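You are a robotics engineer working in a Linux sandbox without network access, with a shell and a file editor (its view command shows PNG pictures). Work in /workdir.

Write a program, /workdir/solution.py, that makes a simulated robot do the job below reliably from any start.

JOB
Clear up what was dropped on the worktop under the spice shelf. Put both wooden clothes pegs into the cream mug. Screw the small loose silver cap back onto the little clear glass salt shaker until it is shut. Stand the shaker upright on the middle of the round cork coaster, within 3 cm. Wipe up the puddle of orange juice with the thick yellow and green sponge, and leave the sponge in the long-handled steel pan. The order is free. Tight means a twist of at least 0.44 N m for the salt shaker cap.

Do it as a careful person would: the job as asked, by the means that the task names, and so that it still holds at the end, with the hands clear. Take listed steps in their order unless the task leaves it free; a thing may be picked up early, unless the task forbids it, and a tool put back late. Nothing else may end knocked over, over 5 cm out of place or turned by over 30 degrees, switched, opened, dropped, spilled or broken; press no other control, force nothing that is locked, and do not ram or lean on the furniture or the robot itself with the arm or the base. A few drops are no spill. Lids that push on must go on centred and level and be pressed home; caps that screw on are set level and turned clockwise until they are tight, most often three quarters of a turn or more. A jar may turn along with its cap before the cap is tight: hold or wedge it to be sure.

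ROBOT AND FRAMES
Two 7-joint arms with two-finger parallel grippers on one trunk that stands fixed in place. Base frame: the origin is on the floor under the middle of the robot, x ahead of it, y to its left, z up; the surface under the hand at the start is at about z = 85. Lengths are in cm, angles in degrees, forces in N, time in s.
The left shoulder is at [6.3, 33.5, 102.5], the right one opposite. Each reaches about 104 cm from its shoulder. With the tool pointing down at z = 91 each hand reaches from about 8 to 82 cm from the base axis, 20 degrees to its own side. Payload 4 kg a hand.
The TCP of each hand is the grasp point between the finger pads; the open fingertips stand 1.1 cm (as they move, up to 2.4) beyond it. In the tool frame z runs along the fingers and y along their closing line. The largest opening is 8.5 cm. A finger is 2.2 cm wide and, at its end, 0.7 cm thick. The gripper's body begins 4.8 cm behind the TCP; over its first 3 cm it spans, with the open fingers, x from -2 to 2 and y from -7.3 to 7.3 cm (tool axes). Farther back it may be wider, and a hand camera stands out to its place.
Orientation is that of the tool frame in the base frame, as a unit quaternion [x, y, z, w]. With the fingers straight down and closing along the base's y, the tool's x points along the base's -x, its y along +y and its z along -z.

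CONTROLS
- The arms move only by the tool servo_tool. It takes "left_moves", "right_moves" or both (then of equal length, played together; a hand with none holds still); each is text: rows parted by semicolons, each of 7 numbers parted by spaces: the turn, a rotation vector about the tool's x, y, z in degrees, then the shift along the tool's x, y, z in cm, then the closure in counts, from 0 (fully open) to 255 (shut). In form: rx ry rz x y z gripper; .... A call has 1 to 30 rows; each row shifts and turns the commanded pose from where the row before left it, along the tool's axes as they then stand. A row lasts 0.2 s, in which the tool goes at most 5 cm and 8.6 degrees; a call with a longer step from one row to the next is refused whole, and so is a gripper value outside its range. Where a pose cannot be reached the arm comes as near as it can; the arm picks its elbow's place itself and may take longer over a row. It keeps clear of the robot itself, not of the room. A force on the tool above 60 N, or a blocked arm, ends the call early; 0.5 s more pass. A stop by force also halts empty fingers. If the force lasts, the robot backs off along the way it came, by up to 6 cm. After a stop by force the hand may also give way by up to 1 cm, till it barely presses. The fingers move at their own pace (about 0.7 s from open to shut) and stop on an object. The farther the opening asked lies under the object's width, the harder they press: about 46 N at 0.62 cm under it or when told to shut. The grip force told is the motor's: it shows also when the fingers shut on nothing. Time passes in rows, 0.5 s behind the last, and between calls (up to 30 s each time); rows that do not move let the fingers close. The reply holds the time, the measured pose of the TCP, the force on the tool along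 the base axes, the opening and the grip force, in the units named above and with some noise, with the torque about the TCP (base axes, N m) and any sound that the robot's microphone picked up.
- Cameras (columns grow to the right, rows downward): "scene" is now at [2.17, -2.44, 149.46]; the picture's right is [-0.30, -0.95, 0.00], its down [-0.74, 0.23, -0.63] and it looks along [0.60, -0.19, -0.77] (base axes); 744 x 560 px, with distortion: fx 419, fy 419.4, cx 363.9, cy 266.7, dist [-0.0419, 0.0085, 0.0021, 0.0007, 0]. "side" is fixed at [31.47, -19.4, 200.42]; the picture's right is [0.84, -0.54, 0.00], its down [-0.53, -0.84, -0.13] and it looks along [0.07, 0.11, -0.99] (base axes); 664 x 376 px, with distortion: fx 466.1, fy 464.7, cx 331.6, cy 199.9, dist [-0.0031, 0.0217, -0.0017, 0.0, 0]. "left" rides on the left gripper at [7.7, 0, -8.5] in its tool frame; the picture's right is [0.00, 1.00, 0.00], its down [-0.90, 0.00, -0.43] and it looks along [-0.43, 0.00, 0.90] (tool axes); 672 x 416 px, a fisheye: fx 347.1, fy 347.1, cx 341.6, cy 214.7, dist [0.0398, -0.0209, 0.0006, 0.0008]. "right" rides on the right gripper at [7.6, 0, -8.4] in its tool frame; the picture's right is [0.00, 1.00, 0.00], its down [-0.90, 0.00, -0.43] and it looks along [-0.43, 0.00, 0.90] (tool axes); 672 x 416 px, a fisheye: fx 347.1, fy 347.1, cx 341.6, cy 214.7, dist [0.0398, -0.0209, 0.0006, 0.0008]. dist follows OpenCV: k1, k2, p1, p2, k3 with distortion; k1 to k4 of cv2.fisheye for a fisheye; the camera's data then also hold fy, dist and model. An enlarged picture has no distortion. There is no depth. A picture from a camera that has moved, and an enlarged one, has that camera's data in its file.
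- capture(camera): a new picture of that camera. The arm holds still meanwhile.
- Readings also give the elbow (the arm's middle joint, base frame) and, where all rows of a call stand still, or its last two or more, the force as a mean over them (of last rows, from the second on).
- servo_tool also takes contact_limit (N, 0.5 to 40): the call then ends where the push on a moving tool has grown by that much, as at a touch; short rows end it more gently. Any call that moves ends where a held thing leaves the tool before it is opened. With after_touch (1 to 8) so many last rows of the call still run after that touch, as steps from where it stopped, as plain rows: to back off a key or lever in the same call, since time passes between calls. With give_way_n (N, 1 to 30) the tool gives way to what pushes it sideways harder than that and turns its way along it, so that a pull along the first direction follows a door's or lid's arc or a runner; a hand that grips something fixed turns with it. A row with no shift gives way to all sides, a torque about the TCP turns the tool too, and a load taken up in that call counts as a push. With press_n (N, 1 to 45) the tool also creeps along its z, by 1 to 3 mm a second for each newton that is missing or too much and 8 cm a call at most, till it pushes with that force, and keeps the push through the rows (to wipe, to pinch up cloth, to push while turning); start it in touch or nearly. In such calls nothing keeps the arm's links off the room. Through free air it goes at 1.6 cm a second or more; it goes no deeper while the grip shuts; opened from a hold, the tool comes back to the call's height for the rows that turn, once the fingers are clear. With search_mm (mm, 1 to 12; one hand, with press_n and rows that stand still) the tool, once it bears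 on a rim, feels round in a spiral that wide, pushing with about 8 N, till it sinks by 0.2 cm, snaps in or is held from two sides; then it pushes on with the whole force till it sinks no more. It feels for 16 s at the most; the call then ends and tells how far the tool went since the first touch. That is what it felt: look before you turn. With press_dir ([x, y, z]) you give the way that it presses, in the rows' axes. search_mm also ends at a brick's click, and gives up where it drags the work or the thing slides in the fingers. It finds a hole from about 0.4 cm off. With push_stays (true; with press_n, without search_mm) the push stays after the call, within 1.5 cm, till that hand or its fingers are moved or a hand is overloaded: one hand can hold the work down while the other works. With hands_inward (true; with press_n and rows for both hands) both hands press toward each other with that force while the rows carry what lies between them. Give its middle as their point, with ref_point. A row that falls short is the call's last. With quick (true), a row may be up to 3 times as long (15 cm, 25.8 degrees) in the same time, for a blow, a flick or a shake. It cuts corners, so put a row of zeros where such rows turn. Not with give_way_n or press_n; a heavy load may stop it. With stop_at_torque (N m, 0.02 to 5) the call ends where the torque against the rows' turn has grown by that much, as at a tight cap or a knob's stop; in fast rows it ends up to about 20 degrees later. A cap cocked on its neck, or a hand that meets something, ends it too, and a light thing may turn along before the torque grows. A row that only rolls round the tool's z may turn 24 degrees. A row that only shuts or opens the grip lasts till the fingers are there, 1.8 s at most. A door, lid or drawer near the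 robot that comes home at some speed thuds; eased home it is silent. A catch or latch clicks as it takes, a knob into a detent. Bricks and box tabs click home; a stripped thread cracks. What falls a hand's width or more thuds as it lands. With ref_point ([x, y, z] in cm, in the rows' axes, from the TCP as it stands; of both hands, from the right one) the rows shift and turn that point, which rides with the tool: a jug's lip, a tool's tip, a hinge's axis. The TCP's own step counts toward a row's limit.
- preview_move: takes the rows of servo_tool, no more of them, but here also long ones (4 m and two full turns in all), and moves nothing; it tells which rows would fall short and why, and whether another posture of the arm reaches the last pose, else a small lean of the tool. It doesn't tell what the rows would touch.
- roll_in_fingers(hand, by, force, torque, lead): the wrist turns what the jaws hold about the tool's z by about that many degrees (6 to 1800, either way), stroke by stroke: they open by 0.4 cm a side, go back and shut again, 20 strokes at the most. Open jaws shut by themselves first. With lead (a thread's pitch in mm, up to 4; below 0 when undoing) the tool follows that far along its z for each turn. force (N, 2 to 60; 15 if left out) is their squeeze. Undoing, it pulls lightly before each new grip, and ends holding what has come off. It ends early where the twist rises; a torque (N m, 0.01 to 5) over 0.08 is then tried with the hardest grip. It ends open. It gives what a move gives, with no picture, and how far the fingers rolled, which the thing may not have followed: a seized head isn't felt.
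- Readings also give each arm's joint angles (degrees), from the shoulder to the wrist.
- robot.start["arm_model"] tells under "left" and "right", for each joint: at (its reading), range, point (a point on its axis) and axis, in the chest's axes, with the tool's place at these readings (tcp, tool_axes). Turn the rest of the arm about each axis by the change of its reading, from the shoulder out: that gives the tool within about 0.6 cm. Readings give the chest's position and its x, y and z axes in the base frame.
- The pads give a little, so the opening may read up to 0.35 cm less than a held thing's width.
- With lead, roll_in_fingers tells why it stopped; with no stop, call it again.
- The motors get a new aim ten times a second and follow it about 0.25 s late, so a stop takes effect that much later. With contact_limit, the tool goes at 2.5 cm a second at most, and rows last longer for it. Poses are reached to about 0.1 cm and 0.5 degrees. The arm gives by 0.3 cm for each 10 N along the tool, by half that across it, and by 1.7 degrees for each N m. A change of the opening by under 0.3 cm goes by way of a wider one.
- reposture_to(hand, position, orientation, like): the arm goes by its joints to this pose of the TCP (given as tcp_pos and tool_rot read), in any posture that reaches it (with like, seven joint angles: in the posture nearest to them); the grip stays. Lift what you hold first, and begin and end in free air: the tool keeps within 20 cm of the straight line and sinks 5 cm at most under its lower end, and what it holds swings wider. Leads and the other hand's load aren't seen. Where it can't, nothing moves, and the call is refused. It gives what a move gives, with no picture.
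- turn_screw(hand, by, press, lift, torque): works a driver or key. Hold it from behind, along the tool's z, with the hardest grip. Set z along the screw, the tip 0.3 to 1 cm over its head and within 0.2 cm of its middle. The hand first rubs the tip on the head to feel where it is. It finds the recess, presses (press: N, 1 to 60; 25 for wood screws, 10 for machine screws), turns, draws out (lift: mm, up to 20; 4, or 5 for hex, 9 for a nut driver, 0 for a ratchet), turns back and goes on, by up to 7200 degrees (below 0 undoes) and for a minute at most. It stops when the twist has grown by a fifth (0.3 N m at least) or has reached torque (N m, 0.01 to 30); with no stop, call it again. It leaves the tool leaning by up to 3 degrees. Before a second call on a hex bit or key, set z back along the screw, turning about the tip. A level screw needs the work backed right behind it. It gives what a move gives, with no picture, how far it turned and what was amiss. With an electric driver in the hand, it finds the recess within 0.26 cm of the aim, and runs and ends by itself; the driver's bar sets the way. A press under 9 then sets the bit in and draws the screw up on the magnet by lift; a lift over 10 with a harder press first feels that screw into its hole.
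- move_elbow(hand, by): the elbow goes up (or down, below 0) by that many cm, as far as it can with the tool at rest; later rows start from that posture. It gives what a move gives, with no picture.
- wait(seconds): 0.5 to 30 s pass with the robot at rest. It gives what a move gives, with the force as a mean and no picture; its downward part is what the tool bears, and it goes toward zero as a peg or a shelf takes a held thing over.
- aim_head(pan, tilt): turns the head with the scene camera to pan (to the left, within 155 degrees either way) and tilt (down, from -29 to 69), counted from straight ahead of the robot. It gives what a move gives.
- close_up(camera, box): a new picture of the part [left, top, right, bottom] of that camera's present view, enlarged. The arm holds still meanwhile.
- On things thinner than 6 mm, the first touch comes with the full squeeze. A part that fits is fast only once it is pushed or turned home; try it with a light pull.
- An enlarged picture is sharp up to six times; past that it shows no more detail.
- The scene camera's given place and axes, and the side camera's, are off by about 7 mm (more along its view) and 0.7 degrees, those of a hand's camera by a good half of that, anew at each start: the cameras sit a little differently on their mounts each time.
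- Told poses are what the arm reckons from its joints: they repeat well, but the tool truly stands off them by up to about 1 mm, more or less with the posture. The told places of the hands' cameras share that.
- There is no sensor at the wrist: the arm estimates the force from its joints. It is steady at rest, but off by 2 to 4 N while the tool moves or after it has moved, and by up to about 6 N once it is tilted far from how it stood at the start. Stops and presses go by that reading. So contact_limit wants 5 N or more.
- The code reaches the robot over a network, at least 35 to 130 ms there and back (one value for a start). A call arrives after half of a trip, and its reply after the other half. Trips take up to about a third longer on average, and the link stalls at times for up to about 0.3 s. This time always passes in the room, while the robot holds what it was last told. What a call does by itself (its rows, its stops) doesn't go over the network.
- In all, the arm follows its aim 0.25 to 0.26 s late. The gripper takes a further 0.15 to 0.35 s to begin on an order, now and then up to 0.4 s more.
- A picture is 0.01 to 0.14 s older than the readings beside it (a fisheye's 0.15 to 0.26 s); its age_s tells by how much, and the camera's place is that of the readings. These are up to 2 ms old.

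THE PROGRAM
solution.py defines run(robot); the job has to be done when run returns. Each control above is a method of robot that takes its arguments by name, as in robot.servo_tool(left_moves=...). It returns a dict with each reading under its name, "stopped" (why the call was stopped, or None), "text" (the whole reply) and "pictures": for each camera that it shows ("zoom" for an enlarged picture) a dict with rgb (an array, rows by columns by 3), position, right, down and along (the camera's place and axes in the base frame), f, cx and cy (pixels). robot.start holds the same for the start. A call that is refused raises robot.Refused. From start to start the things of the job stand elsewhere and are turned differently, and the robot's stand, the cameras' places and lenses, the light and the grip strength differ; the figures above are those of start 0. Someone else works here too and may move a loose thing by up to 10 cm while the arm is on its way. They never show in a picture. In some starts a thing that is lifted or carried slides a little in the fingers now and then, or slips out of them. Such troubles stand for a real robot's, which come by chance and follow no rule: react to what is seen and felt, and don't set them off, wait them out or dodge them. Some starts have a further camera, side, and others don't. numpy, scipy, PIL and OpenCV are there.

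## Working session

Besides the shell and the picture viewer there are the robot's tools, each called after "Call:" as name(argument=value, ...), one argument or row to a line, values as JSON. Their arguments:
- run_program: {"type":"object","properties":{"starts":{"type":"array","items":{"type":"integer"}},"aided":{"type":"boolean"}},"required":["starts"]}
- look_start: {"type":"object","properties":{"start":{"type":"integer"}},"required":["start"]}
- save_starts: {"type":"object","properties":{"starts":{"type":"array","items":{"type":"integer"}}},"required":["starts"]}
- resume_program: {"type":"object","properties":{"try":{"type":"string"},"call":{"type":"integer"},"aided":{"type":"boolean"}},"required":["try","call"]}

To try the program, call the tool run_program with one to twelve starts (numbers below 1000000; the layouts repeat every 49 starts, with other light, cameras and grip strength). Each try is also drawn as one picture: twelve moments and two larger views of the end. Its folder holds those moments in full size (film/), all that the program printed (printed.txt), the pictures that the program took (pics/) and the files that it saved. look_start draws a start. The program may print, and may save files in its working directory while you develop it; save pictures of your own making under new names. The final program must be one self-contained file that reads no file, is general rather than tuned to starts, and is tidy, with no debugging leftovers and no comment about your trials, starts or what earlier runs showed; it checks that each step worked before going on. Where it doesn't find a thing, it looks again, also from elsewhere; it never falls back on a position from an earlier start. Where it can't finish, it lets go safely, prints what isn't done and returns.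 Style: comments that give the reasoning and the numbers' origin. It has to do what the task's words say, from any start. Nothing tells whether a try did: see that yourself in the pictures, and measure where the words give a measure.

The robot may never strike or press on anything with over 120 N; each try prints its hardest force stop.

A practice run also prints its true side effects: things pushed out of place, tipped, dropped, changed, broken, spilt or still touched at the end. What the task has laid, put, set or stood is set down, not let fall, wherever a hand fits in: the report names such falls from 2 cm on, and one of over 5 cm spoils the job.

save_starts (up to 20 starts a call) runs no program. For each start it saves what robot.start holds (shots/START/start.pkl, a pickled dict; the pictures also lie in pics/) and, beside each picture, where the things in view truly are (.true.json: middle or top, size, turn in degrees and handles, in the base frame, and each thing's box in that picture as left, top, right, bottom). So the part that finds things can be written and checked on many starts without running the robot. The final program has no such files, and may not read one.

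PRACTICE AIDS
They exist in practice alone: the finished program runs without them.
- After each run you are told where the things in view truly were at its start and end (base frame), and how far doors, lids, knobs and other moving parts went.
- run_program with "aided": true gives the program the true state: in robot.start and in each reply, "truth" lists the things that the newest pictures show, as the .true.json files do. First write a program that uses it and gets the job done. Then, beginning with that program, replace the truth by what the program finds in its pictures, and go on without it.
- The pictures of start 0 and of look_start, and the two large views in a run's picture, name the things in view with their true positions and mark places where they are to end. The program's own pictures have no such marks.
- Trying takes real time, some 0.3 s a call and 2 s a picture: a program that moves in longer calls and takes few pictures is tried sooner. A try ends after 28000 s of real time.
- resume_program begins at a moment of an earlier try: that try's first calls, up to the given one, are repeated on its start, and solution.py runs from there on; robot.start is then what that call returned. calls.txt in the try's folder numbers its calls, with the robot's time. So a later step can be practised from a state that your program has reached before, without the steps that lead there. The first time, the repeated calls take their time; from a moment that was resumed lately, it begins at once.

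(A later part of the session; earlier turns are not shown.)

```bash
cd /workdir; cat src/85_job.py
```

```text
# ---------------------------------------------------------------------------
# The job
# ---------------------------------------------------------------------------

MUG_FLOOR = TABLE + 0.7
TIGHT = 0.44                     # N m, from the task
SEATED = TABLE + 7.05 + CAP_GRIP  # the TCP's height when the cap has sunk 0.75 cm over the neck, onto its thread
OFF_CAP = 6.0                    # an opening at which no finger brushes the cap and turns it back
TILT = 10                        # degrees, which dips the cap's edge 0.3 cm


def hooking(xy, yaw, side, offset, height, tilt=0.0, twist=0.0):
    """The pose that holds the middle of the cap's opening at a height, off the shaker's
    axis towards one finger's side, and with the edge on that side dipped."""
    across = side * heading(yaw + 90)
    return placed(np.r_[0, 0, 0, -tilt * across, yaw + twist], [0, 0, CAP_GRIP], np.r_[xy + offset * across, height])


class Job:
    ATTEMPTS = 5  # for each step

    def __init__(self, robot):
        self.motion = Motion(robot)
        self.eyes = Eyes(self.motion)
        self.hands = Hands(self.motion, self.eyes)
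        self.failures = Counter()  # by step
        self.pegs_in_mug = 0
        self.turned, self.tight = 0.0, False  # the cap

    # -- the pegs ----------------------------------------------------------

    def into_mug(self, hold):
        """Ways to lower a peg into the mug: as upright and as deep as the hand allows."""
        mug, load = self.eyes.thing("mug"), hold.load[:, :3]
        middle, tip = load.mean(0), load[np.argmax(np.linalg.norm(load, axis=1))]
        # The lean that would hang the peg straight down; its sign tells the camera's side.
        upright = -bearing([tip[2] - middle[2], tip[0] - middle[0]])
        rows = []
        for yaw, tilt in itertools.product(TURNS, (0, 15, 30, 45)):
            pose = make_pose(mug.xy, 0, yaw, upright - np.sign(upright) * tilt)
            axes = axes_of(pose)
            for aside, fall in itertools.product((0, -0.8, 0.8), (1.0, 1.8, 3.0, 4.4)):
                place = np.r_[mug.xy + aside * heading(yaw) - (axes @ middle)[:2], MUG_FLOOR + fall + 0.5 - (axes @ tip)[2]]
                rows.append((np.r_[place, pose[3:]], mug.top + 1.8 - MUG_FLOOR - fall, 2 * fall + tilt / 30 + abs(aside) / 2))
        poses, rises, costs = options(rows)
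        hovers = poses + np.outer(rises, np.r_[UP, 0, 0, 0])
        return poses, hovers, poses + np.outer(0.7 * rises, np.r_[UP, 0, 0, 0]), costs

    def put_peg_away(self, name):
        """A peg that can't be taken by its end where it lies is first brought into the open."""
        self.eyes.thing("mug")
        take = partial(self.hands.pick, name, self.hands.onward(self.into_mug, ()))
        try:
            hand = take()
        except NoWay:
            places = self.eyes.free_places(self.eyes.things[name])
            if not places:
                raise
            self.hands.move(name, places[0], SKEW_GRIP)
            hand = take()
        # The second peg may come to rest on the first, a little higher up.
        self.hands.drop(hand, self.into_mug, (), "mug", 3.5)
        self.pegs_in_mug += 1

    # -- the juice and the sponge ------------------------------------------

    def into_pan(self, hold):
        """Ways to lay the sponge in the pan: as low as the open fingers' knuckles clear its rim.
        Far under the shelf the hand must lean more over the rim than it can inside the pan."""
        pan, middle, rows = self.eyes.thing("pan"), hold.load[:, :3].mean(0), []
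        for gap, ahead, tip in itertools.product((0.4, 0.9, 1.4, 1.9), (0, 1), (0, 12)):
            for pose in hold.level(pan.xy, PAN_FLOOR + gap, TURNS):
                way = heading(bearing(pose[3:5]))
                hover = placed(pose + np.r_[0, 0, 0, tip * way, 0], middle, np.r_[pan.xy + ahead * way, pan.top + 3.1 + tip / 12])
                rows.append((shifted(pose, *ahead * way), hover, shifted(hover, z=-1.5), 4 * gap + ahead + tip / 6))
        return options(rows)

    def plan_wipe(self, hand, hold, after=None, earlier=None):
        """A round of two strokes over the wet places, with the sponge's broad side
        ahead.  The sponge's middle goes past the juice's edge where there is room."""
        rounds, costs = [], []
        for turn, (past, cost) in itertools.product(TURNS, ((1.5, 0), (0, 2), (-1.5, 4))):
            frame = np.array([heading(hold.solid.yaw + turn), heading(hold.solid.yaw + turn + 90)])
            spread = self.eyes.juice @ frame.T
            centre, half = (spread.max(0) + spread.min(0)) / 2, np.ptp(spread, axis=0) / 2
            lane, stroke = np.clip(half[0] - 2.5, 0.5, 3.5), max(half[1] + past, 2.0)
            corners = (centre + [(-lane, -stroke), (-lane, stroke), (lane, stroke), (lane, -stroke)]) @ frame
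            rounds.append([hold.level(xy, TABLE, np.array([turn]))[0] for xy in corners])
            costs.append(cost)
        rounds = np.array(rounds).transpose(1, 0, 2)
        above = shifted(rounds[0], z=4.0)
        legs = [Leg(poses, hold.width, hold.load, ("worktop",), ("sponge",), 0.6) for poses in (above, *rounds, rounds[0], above)]
        return self.motion.plan(hand, legs, np.array(costs, float), after, earlier)

    def wipe(self, hand):
        """Wipes until the pictures show the place dry, and then it is dry."""
        hold = self.hands.holds[hand]
        for _ in range(5):
            plan = self.plan_wipe(hand, hold)
            if plan is None:
                raise Trouble("there is no way to wipe the juice")
            plan = self.hands.approach(plan, lambda earlier: self.plan_wipe(hand, hold, earlier=earlier), None)
            push = self.hands.bear_down(hand, plan.poses[1])
            for _ in range(3):
                self.hands.rub(hand, plan.poses[2:-1], push, 1.5)
            self.hands.carry(hand, plan.poses[-1], 1.5)
            self.look_for_juice(hand)
            if not len(self.eyes.juice):
                return
        raise Trouble("the juice is still there after wiping")

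    def look_for_juice(self, hand):
        """Takes the sponge aside until the head or the hand's camera sees all of the wiped place."""
        hold, puddle = self.hands.holds[hand], self.eyes.puddle
        here = self.motion.pose(hand)
        poses = [hold.level(puddle + distance * heading(here[5] + angle), TABLE + 6, np.array([here[5] - hold.pose[5]]))[0]
                 for distance in (10, 13) for angle in (180, 135, -135, 90, -90)]
        self.motion.travel(hand, poses, np.tile([0, 1, 1, 3, 3], 2))
        self.hands.keep_hold(hand)
        scene = self.eyes.look("scene")
        self.eyes.find_juice([self.eyes.look(hand), self.eyes.zoom(scene, np.r_[puddle, TABLE], 16)])

    def wipe_up(self):
        def onward(plan, hold):
            wiping = self.plan_wipe(plan.hand, hold, plan) if len(self.eyes.juice) else replace(plan, cost=0)
            return wiping.cost + self.hands.onward(self.into_pan, ())(wiping, hold) if wiping else np.inf

        if self.eyes.puddle is None:
            raise Trouble("the juice has not been found")
        self.eyes.thing("pan")
        hand = self.hands.pick("sponge", onward)
        if len(self.eyes.juice):
            self.wipe(hand)
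        hold = self.hands.holds[hand]
        plan = self.hands.drop(hand, self.into_pan, (), "pan", 2.0)
        sponge = replace(hold.solid, yaw=hold.solid.yaw + plan.poses[1][5] - hold.pose[5])
        self.eyes.things["sponge"] = sponge.at(self.eyes.things["pan"].xy, PAN_FLOOR)

    # -- the shaker --------------------------------------------------------

    def plan_holder(self, hand, xy, costs, other=None, earlier=None):
        """The hand that holds the shaker comes almost level, with the pads' tips past
        its axis, which keeps that hand's camera out of the upper hand's way."""
        poses = np.array([placed(make_pose(xy, 0, yaw, lean), [0, 0, 1.0], np.r_[xy, TABLE + height])
                          for yaw in TURNS for lean, height in ((75, 3.3), (80, 3.7))])
        legs = [Leg(shifted(backed(poses, 6.0), z=1.0), 7.0, None, (), ("cap",), other=other),
                Leg(poses, 7.0, None, ("shaker",), ("cap",), other=other)]
        return self.motion.plan(hand, legs, costs, earlier=earlier)

    def plan_turner(self, hand, xy, load, holder=None, after=None, earlier=None):
        """The upper hand waits over the shaker, tilts the cap both ways on its neck,
        makes a stroke and leaves, all beside the holding arm's spheres."""
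        strokes = np.repeat([90, 60, 40], len(TURNS))
        middles = np.array([make_pose(xy, SEATED, yaw) for yaw in np.tile(TURNS, 3)])
        half = np.outer(strokes / 2, [0, 0, 0, 0, 0, 1])
        wait = Leg(shifted(middles, z=4.5), 3.6, load, ("worktop",), ("cap",))
        tilts = [np.array([hooking(xy, pose[5], side, -0.45, SHAPES["shaker"].top, TILT) for pose in middles]) for side in (1, -1)]
        work = [(poses, 3.6) for poses in tilts] + [(poses, OFF_CAP) for poses in (middles + half, middles - half, wait.poses)]
        legs = [wait, replace(wait, other=holder, margin=1.0)]
        legs += [Leg(poses, opening, None, ("shaker",), ("cap",), other=holder) for poses, opening in work]
        return self.motion.plan(hand, legs, (90 - strokes) / 20, after, earlier)

    def plan_capping(self, hand, xy, load, after=None, earlier=None):
        """The plans of the upper hand and of the holder, or None twice."""
        holder, costs = other_hand(hand), np.tile([0.0, 0.5], len(TURNS))
        for _ in range(8):
            holding = self.plan_holder(holder, xy, costs, NO_LOAD)
            if holding is None:
                break
            plan = self.plan_turner(hand, xy, load, self.motion.body(holder, holding.joints, 3.7), after, earlier)
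            if plan:
                return replace(plan, cost=plan.cost + holding.cost), holding
            costs[holding.option] = np.inf
        return None, None

    def make_room_for_capping(self):
        """Returns the hands that could turn the cap.  Under the shelf or between other
        things two hands can't work; the shaker is then first stood somewhere better, as it is if it lies."""
        things, shaker = self.eyes.things, self.eyes.thing("shaker")
        try:
            for xy in [shaker.xy] + self.eyes.free_places(shaker):
                things["shaker"] = (SHUT if lying(shaker) else shaker).at(xy, shaker.bottom)
                plans = [plan for plan, _ in (self.plan_capping(hand, xy, NO_LOAD) for hand in HANDS) if plan]
                if plans:
                    break
            else:
                raise NoWay("there is no room to work on the shaker with both hands")
        finally:
            things["shaker"] = shaker
        if xy is not shaker.xy or lying(shaker):
            self.hands.move("shaker", xy)
        return [plan.hand for plan in sorted(plans, key=lambda plan: plan.cost)]

    def close_shaker(self):
        """One hand brings the cap over the shaker, the other takes hold of the glass,
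        and the first sets the cap on and turns it."""
        eyes, hands, motion = self.eyes, self.hands, self.motion

        def onward(plan, hold):
            rest, _ = self.plan_capping(plan.hand, eyes.thing("shaker").xy, hold.load, after=plan)
            return rest.cost if rest else np.inf

        def replan(earlier=None):
            nonlocal holding
            plan, holding = self.plan_capping(hand, eyes.thing("shaker").xy, motion.load[hand], earlier=earlier)
            return plan

        uppers = self.make_room_for_capping()
        hand = uppers[0] if eyes.capped else hands.pick("cap", onward, uppers)
        holder, holding = other_hand(hand), None
        if eyes.capped:
            motion.set_fingers(hand, OFF_CAP)
        plan = replan()
        if plan is None:
            raise Trouble("the hands find no way to the shaker")
        plan = hands.approach(plan, replan, "shaker")
        holding = self.take_hold_of_shaker(holder, holding)
        xy = eyes.things["shaker"].xy
        plan = self.plan_turner(hand, xy, motion.load[hand], earlier=plan)
        if plan is None:
            raise Trouble("the upper hand finds no way past the holding one")
        wait, *_, start, end, _ = plan.poses
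        hands.carry(hand, plan.route)
        if eyes.capped:
            hands.feel_to(hand, np.r_[xy, SEATED, wait[3:]], 0.5)
        else:
            self.seat_cap(hand, xy, wait[5])
        start[:2] = motion.pose(hand)[:2]
        self.tighten(hand, start, start[5] - end[5])
        hands.carry(hand, wait, 1.5)
        motion.set_fingers(holder, 7.0)
        hands.carry(holder, holding.poses[0], 1.5)
        eyes.park(holder)

    def take_hold_of_shaker(self, hand, intended):
        """Grips the glass from the side, if possible in the intended way, and notes
        where it then stands: the fingers push it onto their middle plane."""
        motion, eyes = self.motion, self.eyes
        costs = 2 * np.abs(wrap(np.repeat(TURNS, 2) - intended.poses[1][5]) / 15) ** 2

        def replan(_=None):
            return self.plan_holder(hand, eyes.things["shaker"].xy, costs, earlier=intended)

        plan = replan()
        if plan is None:
            raise Trouble("the holding hand finds no way to the shaker")
        motion.set_fingers(hand, 7.0)
        plan = self.hands.approach(plan, replan, "shaker")
        self.hands.feel_to(hand, plan.poses[1], 0.5)
        low, high = GRIPS["shaker"].held
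        if not low < motion.set_fingers(hand, 0) < high:
            raise Trouble("the shaker is not between the fingers")
        shaker, (position, axes) = eyes.things["shaker"], motion.tool(hand)
        shaker.xy = shaker.xy + axes[:2, 1] * ((position[:2] - shaker.xy) @ axes[:2, 1])
        return plan

    def seat_cap(self, hand, xy, yaw):
        """The cap has 0.3 mm of play on the neck, less than can be seen.  So it is put on
        as one does it blind: tilted, with its low edge beside the neck, drawn across until
        that edge catches, and levelled with a wiggle."""
        motion, hands = self.motion, self.hands
        # The lip's height as this grip feels it, with the cap set down well off the middle.
        hands.carry(hand, hooking(xy, yaw, 1, 0.6, SHAPES["shaker"].top + 0.6), 1.0)
        motion.servo(hand, np.zeros((12, 6)), press_n=5)
        lip = max(motion.pose(hand)[2] - CAP_GRIP, SHAPES["shaker"].top - 0.15)
        # One try catches the neck from 0.25 cm off; the later ones start further aside.
        for aside, side in itertools.product((0, 0.25, -0.25, 0.5, -0.5), (1, -1)):
            at = partial(hooking, xy + aside * heading(yaw), yaw, side)
            marks = [at(0.55, lip + 0.1, TILT), at(-0.45, lip + 0.1, TILT), at(-0.45, lip + 0.1, 0, 8),
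                     at(-0.3, lip + 0.1, 0, -8), at(-0.15, lip + 0.1, 0, 8)]
            hands.carry(hand, [shifted(motion.pose(hand), z=0.8), at(0.55, lip + 0.8, TILT), marks[0]], 0.4)
            motion.trace(hand, np.vstack([np.linspace(a, b, rows + 1)[1:] for a, b, rows
                                          in zip(marks, marks[1:], (10, 12, 4, 4))]), press_n=4.5)
            hands.keep_hold(hand)
            # On the lip it sinks by nothing, and into the neck's mouth by 0.3.
            if motion.pose(hand)[2] < lip + CAP_GRIP - 0.17 and self.start_thread(hand):
                hands.forget(hand)
                self.eyes.capped, self.eyes.things["shaker"].top = True, SHUT.top
                return
        hands.carry(hand, shifted(motion.pose(hand), z=4.0), 0.5)
        raise Trouble("the cap does not go onto the neck")

    def start_thread(self, hand):
        """Pushes the cap down and turns it a little; whether it then withstands a light pull.  Its
        height would not tell, for it may have slid in the fingers.  A loose cap comes up by a
        centimetre; a fast one lifts the shaker and the holding hand along with it."""
        def gap():
            return self.motion.pose(hand)[2] - self.motion.pose(other_hand(hand))[2]

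        self.push_cap(hand)
        self.motion.servo(hand, [[0, 0, 4, 0, 0, 0]] * 7, press_n=10)
        before = gap()
        self.motion.servo(hand, np.zeros((4, 6)), press_n=7, press_dir=[0, 0, -1])
        if gap() > before + 0.35:
            return False
        self.motion.servo(hand, np.zeros((4, 6)), press_n=3)
        return True

    def push_cap(self, hand):
        """It takes up to 24 N to get the cap from the neck's mouth onto the thread."""
        for force, rows in ((12, 8), (26, 8), (5, 4)):
            self.motion.servo(hand, np.zeros((rows, 6)), press_n=force)

    def turn_cap(self, hand, start, angle, limit):
        """Grips the cap anew and turns it clockwise; whether the twist grew to the limit."""
        motion, (low, high) = self.motion, GRIPS["cap"].held
        motion.set_fingers(hand, OFF_CAP)
        self.hands.carry(hand, start)
        width = motion.set_fingers(hand, 0)
        if 2.7 < width <= low:  # the bare neck is 3.1 wide
            self.eyes.capped, self.turned = False, 0.0
        if not low < width < high:
            raise Trouble("the cap is not between the fingers")
        count = int(np.ceil(angle / 4))
        stopped = motion.servo(hand, [[0, 0, angle / count, 0, 0, 0]] * count, stop_at_torque=limit)
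        self.turned += start[5] - motion.pose(hand)[5]
        if stopped and "torque grew" not in stopped:
            raise Trouble(f"the {hand} hand was stopped: {stopped}")
        return bool(stopped)

    def tighten(self, hand, start, stroke):
        """Turns stroke by stroke until the twist rises, then up to one and a half times
        what the task asks.  Weak fingers slip before that; they must then show, from a
        fresh grip, that the cap holds the twist asked for."""
        turn = partial(self.turn_cap, hand, start)
        for _ in range(int(640 / stroke)):  # the thread has about three quarters of a turn
            if not turn(stroke, 0.9 * TIGHT):
                continue
            if self.turned < 150:  # too early: the cap has wedged above its thread
                self.push_cap(hand)
            elif turn(28, 1.5 * TIGHT) or turn(28, 1.1 * TIGHT):
                self.tight = True
                self.motion.set_fingers(hand, OFF_CAP)
                return
        self.push_cap(hand)
        raise Trouble("the cap turns without getting tight")

    def stand_shaker(self):
        def ways(hold):
            coaster = self.eyes.thing("coaster")
            return Hands.standing(coaster.xy, coaster.top, hold)

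        self.eyes.thing("coaster")
        hand = self.hands.pick("shaker", self.hands.onward(ways, FLAT))
        shaker = self.hands.holds[hand].solid
        self.hands.drop(hand, ways, FLAT, "coaster", LIFT)
        coaster = self.eyes.things["coaster"]
        self.eyes.things["shaker"] = shaker.at(coaster.xy, coaster.top)

    # -- the whole ---------------------------------------------------------

    def open_steps(self):
        """What is still to do, as {words: action}.  Small things go first, to make room."""
        things, steps = self.eyes.things, {}
        pegs = [name for name in things if kind_of(name) == "peg"]
        for name in pegs or ["peg"] * (self.pegs_in_mug < 2):
            steps[f"put the {name} into the mug"] = partial(self.put_peg_away, name)
        if self.eyes.puddle is None or len(self.eyes.juice) or not self.eyes.sponge_in_pan():
            steps["wipe up the juice and leave the sponge in the pan"] = self.wipe_up
        shaker, coaster = things.get("shaker"), things.get("coaster")
        capping = "screw the cap onto the shaker"
        if not self.tight:
            steps[capping] = self.close_shaker
        standing = shaker and coaster and not lying(shaker) and np.linalg.norm(shaker.xy - coaster.xy) < 2
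        if not standing and (self.tight or self.failures[capping] >= self.ATTEMPTS):
            steps["stand the shaker on the coaster"] = self.stand_shaker
        return steps

    def clear_hands(self):
        """Takes empty hands away, the upper one first, and then puts back what the others hold."""
        hands = self.hands
        empty = sorted(set(HANDS) - set(hands.holds), key=lambda hand: -self.motion.pose(hand)[2])
        for hand in empty:
            hands.back_off(hand)
        for hand in list(hands.holds):
            self.eyes.park(other_hand(hand))
            hands.put_back(hand)

    def withdraw(self):
        """Whatever has gone wrong, the hands end up empty and clear of the things."""
        for hand in sorted(HANDS, key=lambda hand: hand in self.hands.holds):
            actions = [self.hands.lower] * (hand in self.hands.holds) + [self.hands.back_off, self.eyes.park]
            for action in actions:
                try:
                    action(hand)
                except Trouble as trouble:
                    print(f"Trouble: {trouble}.")

    def look_over(self):
        """Surveys the worktop, and again from elsewhere while a thing is missing that an arm could knock over."""
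        self.clear_hands()
        self.eyes.survey()
        while any(0 < self.eyes.misses[name] < MOST_MISSES for name in ("mug", "pan", "shaker", *TALL)):
            self.eyes.survey()

    def run(self):
        """Works the steps off, the one that has failed least first, until a fresh
        survey shows nothing left to do.  Returns what is not done."""
        failures, surveyed, disturbed = self.failures, False, True
        while failures["look"] < self.ATTEMPTS:
            step = "look"
            try:
                if disturbed:
                    self.look_over()
                    surveyed, disturbed = True, False
                steps = self.open_steps()
                left = [step for step in steps if failures[step] < self.ATTEMPTS]
                if not left and surveyed:
                    break
                if not left:
                    disturbed = True
                    continue
                step = min(left, key=lambda step: failures[step])
                print(f"{self.motion.reading['t']:.0f} s: {step}.")
                steps[step]()
                surveyed = False
                step = "look"
                for hand in HANDS:
                    self.eyes.park(hand)
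                self.eyes.check()
            except Trouble as trouble:
                print(f"Trouble: {trouble}.")
                failures[step] += 1
                if isinstance(trouble, Lost):  # worth another survey only if something has changed
                    disturbed = not surveyed
                else:
                    disturbed = not isinstance(trouble, NoWay) or bool(self.hands.holds) or failures[step] % 2 == 0
        else:
            self.withdraw()
        return list(self.open_steps())


def run(robot):
    left = Job(robot).run()
    print("Not done: " + "; ".join(left) + "." if left else "All done.")
```

```bash
cd /workdir; cat src/80_hands.py; cat dev/spy.py; ls dev tmp runs | head -150
```

```text
# ---------------------------------------------------------------------------
# Picking up and setting down
# ---------------------------------------------------------------------------

class NoWay(Trouble):
    """No safe move was found; another step may make room."""


@dataclass
class Hold:
    """A thing as it stands, and the pose in which a hand takes it."""
    solid: Solid
    pose: np.ndarray
    width: float

    def __post_init__(self):
        # Closing fingers turn a long thing into line with them.
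        self.solid = replace(self.solid, yaw=self.solid.yaw + wrap(self.pose[5] - self.solid.yaw, 180))
        if lying(self.solid):  # it is noted as it should stand, with the hand turned along
            xy, bottom = self.solid.xy, self.solid.bottom
            turn = rotation((90 + LYING_DIP) * np.r_[heading(self.solid.yaw - 90), 0])
            position = np.r_[xy, bottom + 4.0] + turn @ (self.pose[:3] - np.r_[xy, bottom + LYING_HEIGHT])
            self.solid, self.pose = SHUT.at(xy, bottom), pose_of(position, turn @ axes_of(self.pose))

    @property
    def load(self):
        spheres = self.solid.filling()
        return np.c_[(spheres[:, :3] - self.pose[:3]) @ axes_of(self.pose), spheres[:, 3]]

    def level(self, xy, bottom, turns):
        """The poses that hold the thing as it stood, but at a new place and turned."""
        turn = rotation(np.outer(turns, UP))[:, :2, :2]
        return np.c_[xy + turn @ (self.pose[:2] - self.solid.xy), np.full(len(turn), self.pose[2] + bottom - self.solid.bottom),
                     turn @ self.pose[3:5], self.pose[5] + turns]


@dataclass
class Grip:
    """A way of taking a thing; the numbers are openings in cm."""
    poses: callable  # gives the (pose, hover, cost) rows to choose from
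    approach: tuple  # on the way in: the usual one, then one for tight places
    asked: float
    held: tuple      # the readings between which the thing is in the hand
    release: float


TURNS = np.arange(0.0, 360, 15)
GUARD = 9        # N; a push that ends a careful move.  The reading's own error is up to 6.
LIFT = 2.5       # loads are carried no higher than they need be: this clears the mats with some sag
CAP_GRIP = 2.55  # the TCP's height over the cap's lower edge, with the fingertips just short of that edge


def options(rows):
    """Columns of arrays from rows of values."""
    return [np.array(column, float) for column in zip(*rows)]


def peg_grips(peg):
    """A peg taken by its end, with the fingers leaning along it, can be lowered
    upright into the mug, where the hand doesn't fit.  The nose gives a firmer hold
    than the thin, springy tails."""
    for end, lean, inward, camera, steep in itertools.product((0, 180), (45, 30, 15, 0), (0, 1.3, 2.6), (0, 180), (0, 1)):
        towards = peg.yaw + end
        # The pad's lowest corner comes just over the worktop, so far from the end that the pad covers it.
        corner = [1.1 if camera else -1.1, 0, tip_reach(1.3)]
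        spot = np.r_[peg.xy - (3.7 - 0.02 * lean - inward) * heading(towards), peg.bottom + 0.15]
        pose = placed(make_pose(peg.xy, 0, towards + camera, lean, towards), corner, spot)
        hover = shifted(backed(pose, 2.0 if steep else 6.0), z=6.0 if steep else 1.5)
        yield pose, hover, (45 - lean) / 45 + inward / 2 + 0.5 * steep + camera / 180 + 3 * (end == 0)


def skew_grips(peg):
    """By its middle and askew, for a peg that lies where the hand can't get into line with it."""
    for end, skew, lean, camera in itertools.product((0, 180), range(-60, 61, 15), (0, 15, 30, 45, 60), (0, 180)):
        towards = peg.yaw + end + skew
        corner = [1.1 if camera else -1.1, 0, tip_reach(1.3)]
        spot = np.r_[peg.xy - (1.1 - lean / 60) * heading(towards), peg.bottom + 0.15]
        pose = placed(make_pose(peg.xy, 0, towards + camera, lean, towards), corner, spot)
        yield pose, shifted(backed(pose, 3.0), z=2.5), (skew / 30) ** 2 + lean / 60 + camera / 180


def sponge_grips(sponge):
    """Across its width, with the pads' lowest corner 1.3 cm over its underside,
    so that they stay off the worktop in wiping."""
    for end, lean, camera in itertools.product((0, 180), (0, 15, 28, 37, 45), (0, 180)):
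        towards = sponge.yaw + end
        corner = [1.1 if camera else -1.1, 0, tip_reach(3.9)]
        spot = np.r_[sponge.xy - (1.1 - lean / 45) * heading(towards), sponge.bottom + 1.3 - lean / 150]
        pose = placed(make_pose(sponge.xy, 0, towards + camera, lean, towards), corner, spot)
        yield pose, shifted(backed(pose, 4.0), z=3.0 + (sponge.bottom > TABLE) * 3), lean / 45 + camera / 180 * (lean > 0)


def cap_grips(cap):
    """From straight above, since the wrist is to turn the cap about its own axis."""
    for yaw in TURNS:
        pose = make_pose(cap.xy, cap.bottom + CAP_GRIP, yaw)
        yield pose, shifted(pose, z=6.5), 0.0


def shaker_grips(shaker):
    """By the body, with the middle of the pads just under its centre of mass, 3.6 cm from the foot.
    If it lies, the fingers lean towards the foot by about half of the quarter turn that rights it."""
    if lying(shaker):
        towards, spot = shaker.yaw + 180, np.r_[shaker.xy - 0.4 * heading(shaker.yaw), shaker.bottom + LYING_HEIGHT + 0.4]
        for lean, camera in itertools.product((12, 20, 30, 45, 60), (0, 180)):
            pose = placed(make_pose(shaker.xy, 0, towards + camera, lean, towards), [0, 0, 0.8], spot)
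            yield pose, shifted(backed(pose, 4.0), z=3.5), abs(lean - 45) / 15
        return
    for yaw, lean in itertools.product(TURNS, (0, 20, 40, 60)):
        pose = placed(make_pose(shaker.xy, 0, yaw, lean), [0, 0, 0.8], np.r_[shaker.xy, shaker.bottom + 3.6])
        yield pose, shifted(backed(pose, 7.0), z=2.0), abs(lean - 30) / 15


# A peg reads 1.3, or 0.85 where its tails are pinched.  The sponge is only squashed to 3.9,
# at which it pushes back with 6 N.  The shaker, 3.9 wide, gets about 20 N: it tapers upwards,
# so the full squeeze would drive it out of the fingers.  The pads give by up to 0.35.
GRIPS = {"peg": Grip(peg_grips, (3.2, 2.3), 0.0, (0.5, 1.7), 2.5),
         "cap": Grip(cap_grips, (5.4, 4.7), 0.0, (3.2, 3.9), 5.0),
         "shaker": Grip(shaker_grips, (6.6, 5.4), 3.4, (3.3, 4.5), 5.6),
         "sponge": Grip(sponge_grips, (8.2, 7.2), 3.9, (3.5, 4.5), 7.2)}
SKEW_GRIP = replace(GRIPS["peg"], poses=skew_grips, approach=(7.5, 5.6))


class Hands:
    """Takes and sets down things, with a look before and a check after."""

    def __init__(self, motion, eyes):
        self.motion, self.eyes = motion, eyes
        self.holds = {}

    def approach(self, plan, replan, target):
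        """Goes to a plan's first pose, looks, and plans anew, until the hand waits
        at the right place: the target may be moved while the arm is on its way."""
        hand = plan.hand
        for _ in range(5):
            self.carry(hand, plan.route)
            if self.eyes.check(hand, target) and hand in self.holds:
                raise Trouble(f"the {target} has been moved, and a full hand hides too much to follow it")
            plan = replan(plan)
            if plan is None:
                raise Trouble(f"the {hand} hand finds no way to the {target} any more")
            if steps_between(self.motion.pose(hand), plan.poses[0], 1.5, 15) < 1:
                self.carry(hand, plan.poses[0])
                return plan
        raise Trouble(f"the {hand} hand does not settle at the {target}")

    def holding(self, hand):
        hold = self.holds[hand]
        low, high = GRIPS[kind_of(hold.solid.name)].held
        return low < self.motion.opening(hand) < high and self.motion.reading[hand + "_gripper_force"] > 1.5

    def carry(self, hand, waypoints, speed=3.0, **limits):
        """A move that must get to its end, with the load still in the hand."""
        stopped = self.motion.follow(hand, waypoints, speed, **limits)
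        self.keep_hold(hand)
        if stopped:
            raise Trouble(f"the {hand} hand was stopped: {stopped}")

    def keep_hold(self, hand):
        """The shaker tapers, so the opening also tells when it has slid by 1.5 cm or more."""
        if hand not in self.holds:
            return
        hold = self.holds[hand]
        if not self.holding(hand):
            self.note_loss(hand)
            raise Trouble(f"the {self.forget(hand).solid.name} is not in the {hand} hand")
        if hold.solid.name == "shaker" and self.motion.opening(hand) < hold.width - 0.2:
            self.lower(hand)
            raise Trouble(f"the shaker has slid in the {hand} hand, and needs a new grip")

    def note_loss(self, hand):
        """The next survey looks for the load first under the hand."""
        solid = self.holds[hand].solid
        self.eyes.missing[solid.name] = solid.at(self.motion.pose(hand)[:2], TABLE)

    def forget(self, hand):
        self.motion.load[hand] = NO_LOAD
        return self.holds.pop(hand)

    def feel_to(self, hand, pose, slack, limit=GUARD):
        """Goes slowly to a pose; a touch may end the move so much before it."""
        stopped = self.motion.follow(hand, pose, 0.5, contact_limit=limit)
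        self.keep_hold(hand)
        if np.linalg.norm(self.motion.pose(hand)[:3] - pose[:3]) > slack:
            raise Trouble(f"the {hand} hand met something on its way in: {stopped}")

    def bear_down(self, hand, pose):
        """Sinks until the hand touches, at most 0.6 cm below a pose.  Returns the reading
        that means a push of 7 N, for it is off by a few newtons, as shows in the air."""
        push = float(np.clip(7 + self.motion.reading[hand + "_contact_force"][2], 3, 13))
        self.motion.follow(hand, shifted(pose, z=-0.6), 0.5, contact_limit=6)
        return push

    def rub(self, hand, waypoints, push, speed):
        """Goes along the worktop with a steady push."""
        waypoints = np.array(waypoints)
        waypoints[:, 2] = self.motion.pose(hand)[2]
        self.carry(hand, waypoints, speed, press_n=push)

    # -- picking up --------------------------------------------------------

    def plan_pick(self, name, grip, onward, hands, earlier=None):
        """The plan for the grip that is best together with what is to follow.
        onward(plan, hold) gives the cost of the rest, which is infinite if it can't be done."""
        solid = self.eyes.thing(name)
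        poses, hovers, base_costs = options(grip.poses(solid))
        touching, best = (name,) + FLAT, (np.inf, None)
        for opening in grip.approach:
            legs = [Leg(hovers, opening), Leg(poses, opening, touching=touching),
                    *(Leg(shifted(poses, z=z), grip.held[1], None, touching, (name,)) for z in (0, LIFT))]
            for hand in hands:
                costs = base_costs.copy()
                for _ in range(16):
                    plan = self.motion.plan(hand, legs, costs, earlier=earlier)
                    if plan is None or plan.cost + 2 > best[0]:
                        break
                    total = plan.cost + onward(plan, Hold(solid, plan.poses[1], grip.held[1]))
                    if total < best[0]:
                        best = total, plan
                    costs[np.abs(poses - poses[plan.option]).max(1) < 0.01] = np.inf
                    if earlier and best[1]:
                        break
            if best[1]:
                break
        return best[1]

    def pick(self, name, onward, hands=HANDS, grip=None):
        """Returns the hand that has taken the thing."""
        grip = grip or GRIPS[kind_of(name)]
        plan = self.plan_pick(name, grip, onward, hands)
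        if plan is None:
            raise NoWay(f"no hand has a way to take the {name}")
        hand = plan.hand
        self.motion.set_fingers(hand, plan.opening)
        plan = self.approach(plan, partial(self.plan_pick, name, grip, onward, [hand]), name)
        if abs(self.motion.opening(hand) - plan.opening) > 0.3:
            self.motion.set_fingers(hand, plan.opening)
        self.feel_to(hand, plan.poses[1], 0.5)
        width = self.motion.set_fingers(hand, grip.asked)
        self.holds[hand] = Hold(self.eyes.things[name], self.motion.pose(hand), width)
        self.keep_hold(hand)
        del self.eyes.things[name]
        self.motion.load[hand] = self.holds[hand].load
        self.carry(hand, plan.poses[-1], 1.0)
        return hand

    # -- setting down ------------------------------------------------------

    def plan_drop(self, hand, hold, ways, touching, after=None, earlier=None):
        """A plan over (pose, hover, retreat, cost) options of where to let go."""
        poses, hovers, retreats, costs = ways
        taken, release = (hold.solid.name,), GRIPS[kind_of(hold.solid.name)].release
        legs = [Leg(hovers, hold.width, hold.load, ("worktop",), taken), Leg(poses, hold.width, hold.load, touching, taken),
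                Leg(poses, release, None, touching, taken), Leg(retreats, release, None, touching, taken)]
        return self.motion.plan(hand, legs, costs, after, earlier)

    def onward(self, ways, touching):
        """For pick(): the cost of setting the thing down afterwards."""
        def cost(plan, hold):
            rest = self.plan_drop(plan.hand, hold, ways(hold), touching, after=plan)
            return rest.cost if rest else np.inf
        return cost

    def drop(self, hand, ways, touching, target, slack):
        """Sets the load down by the best of ways(hold), in or on a target that is
        looked at on the way and again before the fingers open."""
        hold = self.holds[hand]

        def replan(earlier=None):
            return self.plan_drop(hand, hold, ways(hold), touching, earlier=earlier)

        plan = replan()
        if plan is None:
            raise NoWay(f"there is no way to set the {hold.solid.name} down")
        plan = self.approach(plan, replan, target)
        self.feel_to(hand, plan.poses[1], slack)
        if target and self.eyes.has_left(target, hand):
            self.carry(hand, plan.poses[0], 2.0)
            raise Trouble(f"the {target} has been moved")
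        self.let_go(hand)
        self.carry(hand, plan.poses[-1], 2.0)
        return plan

    def let_go(self, hand):
        self.motion.set_fingers(hand, GRIPS[kind_of(self.forget(hand).solid.name)].release)

    def lower(self, hand):
        """Sets the load down on whatever is under it."""
        self.motion.follow(hand, shifted(self.motion.pose(hand), z=-25.0), 0.5, contact_limit=6)
        self.note_loss(hand)
        self.let_go(hand)

    @staticmethod
    def standing(xy, bottom, hold):
        """Ways to stand a thing at a place, as it stood before and turned as little as may be."""
        poses = hold.level(xy, bottom, TURNS)
        return poses, shifted(poses, z=LIFT), shifted(backed(poses, 6.0), z=2.0), np.abs(wrap(TURNS)) / 180

    def stand(self, hand, xy, bottom):
        """A thing that has slid in the fingers touches down early, but stands all the same."""
        hold = self.holds[hand]
        plan = self.drop(hand, partial(self.standing, xy, bottom), FLAT, None, LIFT)
        solid, yaw = hold.solid, hold.solid.yaw + plan.poses[1][5] - hold.pose[5]
        self.eyes.things[solid.name] = replace(solid, yaw=yaw).at(xy, bottom)

    def move(self, name, xy, grip=None):
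        """Takes a thing to another place on the worktop."""
        hand = self.pick(name, self.onward(partial(self.standing, xy, TABLE), FLAT), grip=grip)
        self.stand(hand, xy, TABLE)
        self.eyes.trust[name] = 0.2
        self.eyes.park(hand)

    def put_back(self, hand):
        """Sets the load down where it was, or on the nearest free place that the hand gets to."""
        solid = self.holds[hand].solid
        places = [(solid.xy, solid.bottom)] + [(xy, TABLE) for xy in self.eyes.free_places(solid)]
        for xy, bottom in places:
            try:
                return self.stand(hand, xy, bottom)
            except NoWay:
                continue
        self.lower(hand)

    def back_off(self, hand):
        """An empty hand lets go of what it steadies and draws back from among the things."""
        if self.motion.reading[hand + "_gripper_force"] > 1.5:
            self.motion.set_fingers(hand, self.motion.opening(hand) + 2.4)
        pose = self.motion.pose(hand)
        if pose[2] < TABLE + 11:
            self.motion.follow(hand, shifted(backed(pose, 5.0), z=1.0), 0.5, contact_limit=GUARD)


import pickle as _pickle, sys as _sys, copy as _copy, time as _time
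_plain_run = run


class _Spy:
    def __init__(s, robot):
        s._r, s.start, s.Refused, s._f, s._n = robot, robot.start, robot.Refused, open("log.pkl", "wb"), 0
        s._put("start", {}, robot.start)

    def _put(s, name, args, reply):
        fr, stack, job = _sys._getframe(2), [], None
        while fr:
            stack.append(fr.f_code.co_name)
            if isinstance(fr.f_locals.get("self"), Job): job = fr.f_locals["self"]
            fr = fr.f_back
        r = dict(reply)
        r["pictures"] = {k: {a: b for a, b in p.items() if a != "rgb"} for k, p in (reply.get("pictures") or {}).items()}
        st = {}
        if job is not None and hasattr(job, "hands"):
            E = job.eyes
            st = dict(things={k: dict(vars(v)) for k, v in E.things.items()}, room=(E.room.back, E.room.side), mounts=E.mounts,
                      holds={h: dict(solid=dict(vars(v.solid)), pose=v.pose, width=v.width) for h, v in job.hands.holds.items()},
                      load=job.motion.load, juice=len(E.juice), wary=E.wary)
        _pickle.dump(dict(n=s._n, name=name, args=args, reply=r, stack=stack, state=st, cpu=_time.process_time()), s._f); s._f.flush(); s._n += 1

    def __getattr__(s, name):
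        def f(**args):
            try: reply = getattr(s._r, name)(**args)
            except s.Refused as e:
                s._put(name, args, dict(refused=str(e))); raise
            s._put(name, args, reply)
            return reply
        return f


def run(robot):
    np.set_printoptions(precision=2, suppress=True, linewidth=200)
    import builtins
    spy, n = _Spy(robot), [0]
    def say(*a):
        builtins.print("[%d]" % spy._n, *a)
        n[0] += str(a[0]).startswith("Trouble")
        if n[0] >= _LIMIT: raise SystemExit
    globals()["print"] = say
    try: _plain_run(spy)
    except SystemExit: pass
_LIMIT = 7
dev:
base.py
e1.py
e2.py
e3.py
e4.py
e5.py
e6.py
e7.py
exp_seat.py
exp_shaker.py
exp_shaker2.py
exp_top.py
exp_top2.py
lab.py
resume.py
spy.py
states.py

runs:
003_start0
004_start0
005_start0
006_start0
007_start0
008_start0
009_start0
010_start0
011_start0
011_start20
011_start9
012_start10
012_start12
012_start16
012_start22
012_start25
012_start26
012_start3
012_start4
013_start0
013_start3
014_start0
014_start3
015_start0
016_start0
017_start0
018_start0
019_start0
020_start0
021_start0
022_start0
023_start0
024_start0
025_start0
026_start0
027_start0
028_start0
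029_start0
029_start3
030_start0
030_start1
030_start2
030_start4
030_start5
030_start6
031_start10
031_start11
031_start12
031_start15
031_start16
031_start25
031_start26
031_start27
031_start29
031_start7
031_start8
031_start9
032_start16
032_start26
033_start16
033_start26
033_start4
033_start9
034_start9
035_start10
035_start11
035_start13
035_start14
035_start15
035_start16
035_start17
035_start18
035_start19
035_start25
035_start26
035_start27
036_start11
037_start13
038_start16
039_start17
040_start18
041_start25
042_start26
043_start27
044_start18
045_start25
046_start26
047_start20
047_start21
047_start22
047_start23
047_start24
047_start28
047_start3
047_start58
047_start61
047_start63
047_start64
047_start75
048_start63
049_start30
049_start31
049_start32
049_start33
049_start34
049_start35
050_start36
050_start37
050_start38
050_start39
050_start40
050_start41
050_start42
050_start43
050_start44
050_start45
050_start46
050_start47

tmp:
R.pkl
a.png
a.txt
b.png
b.txt
ba.png
ba.py
c.png
cam.py
collect.py
```

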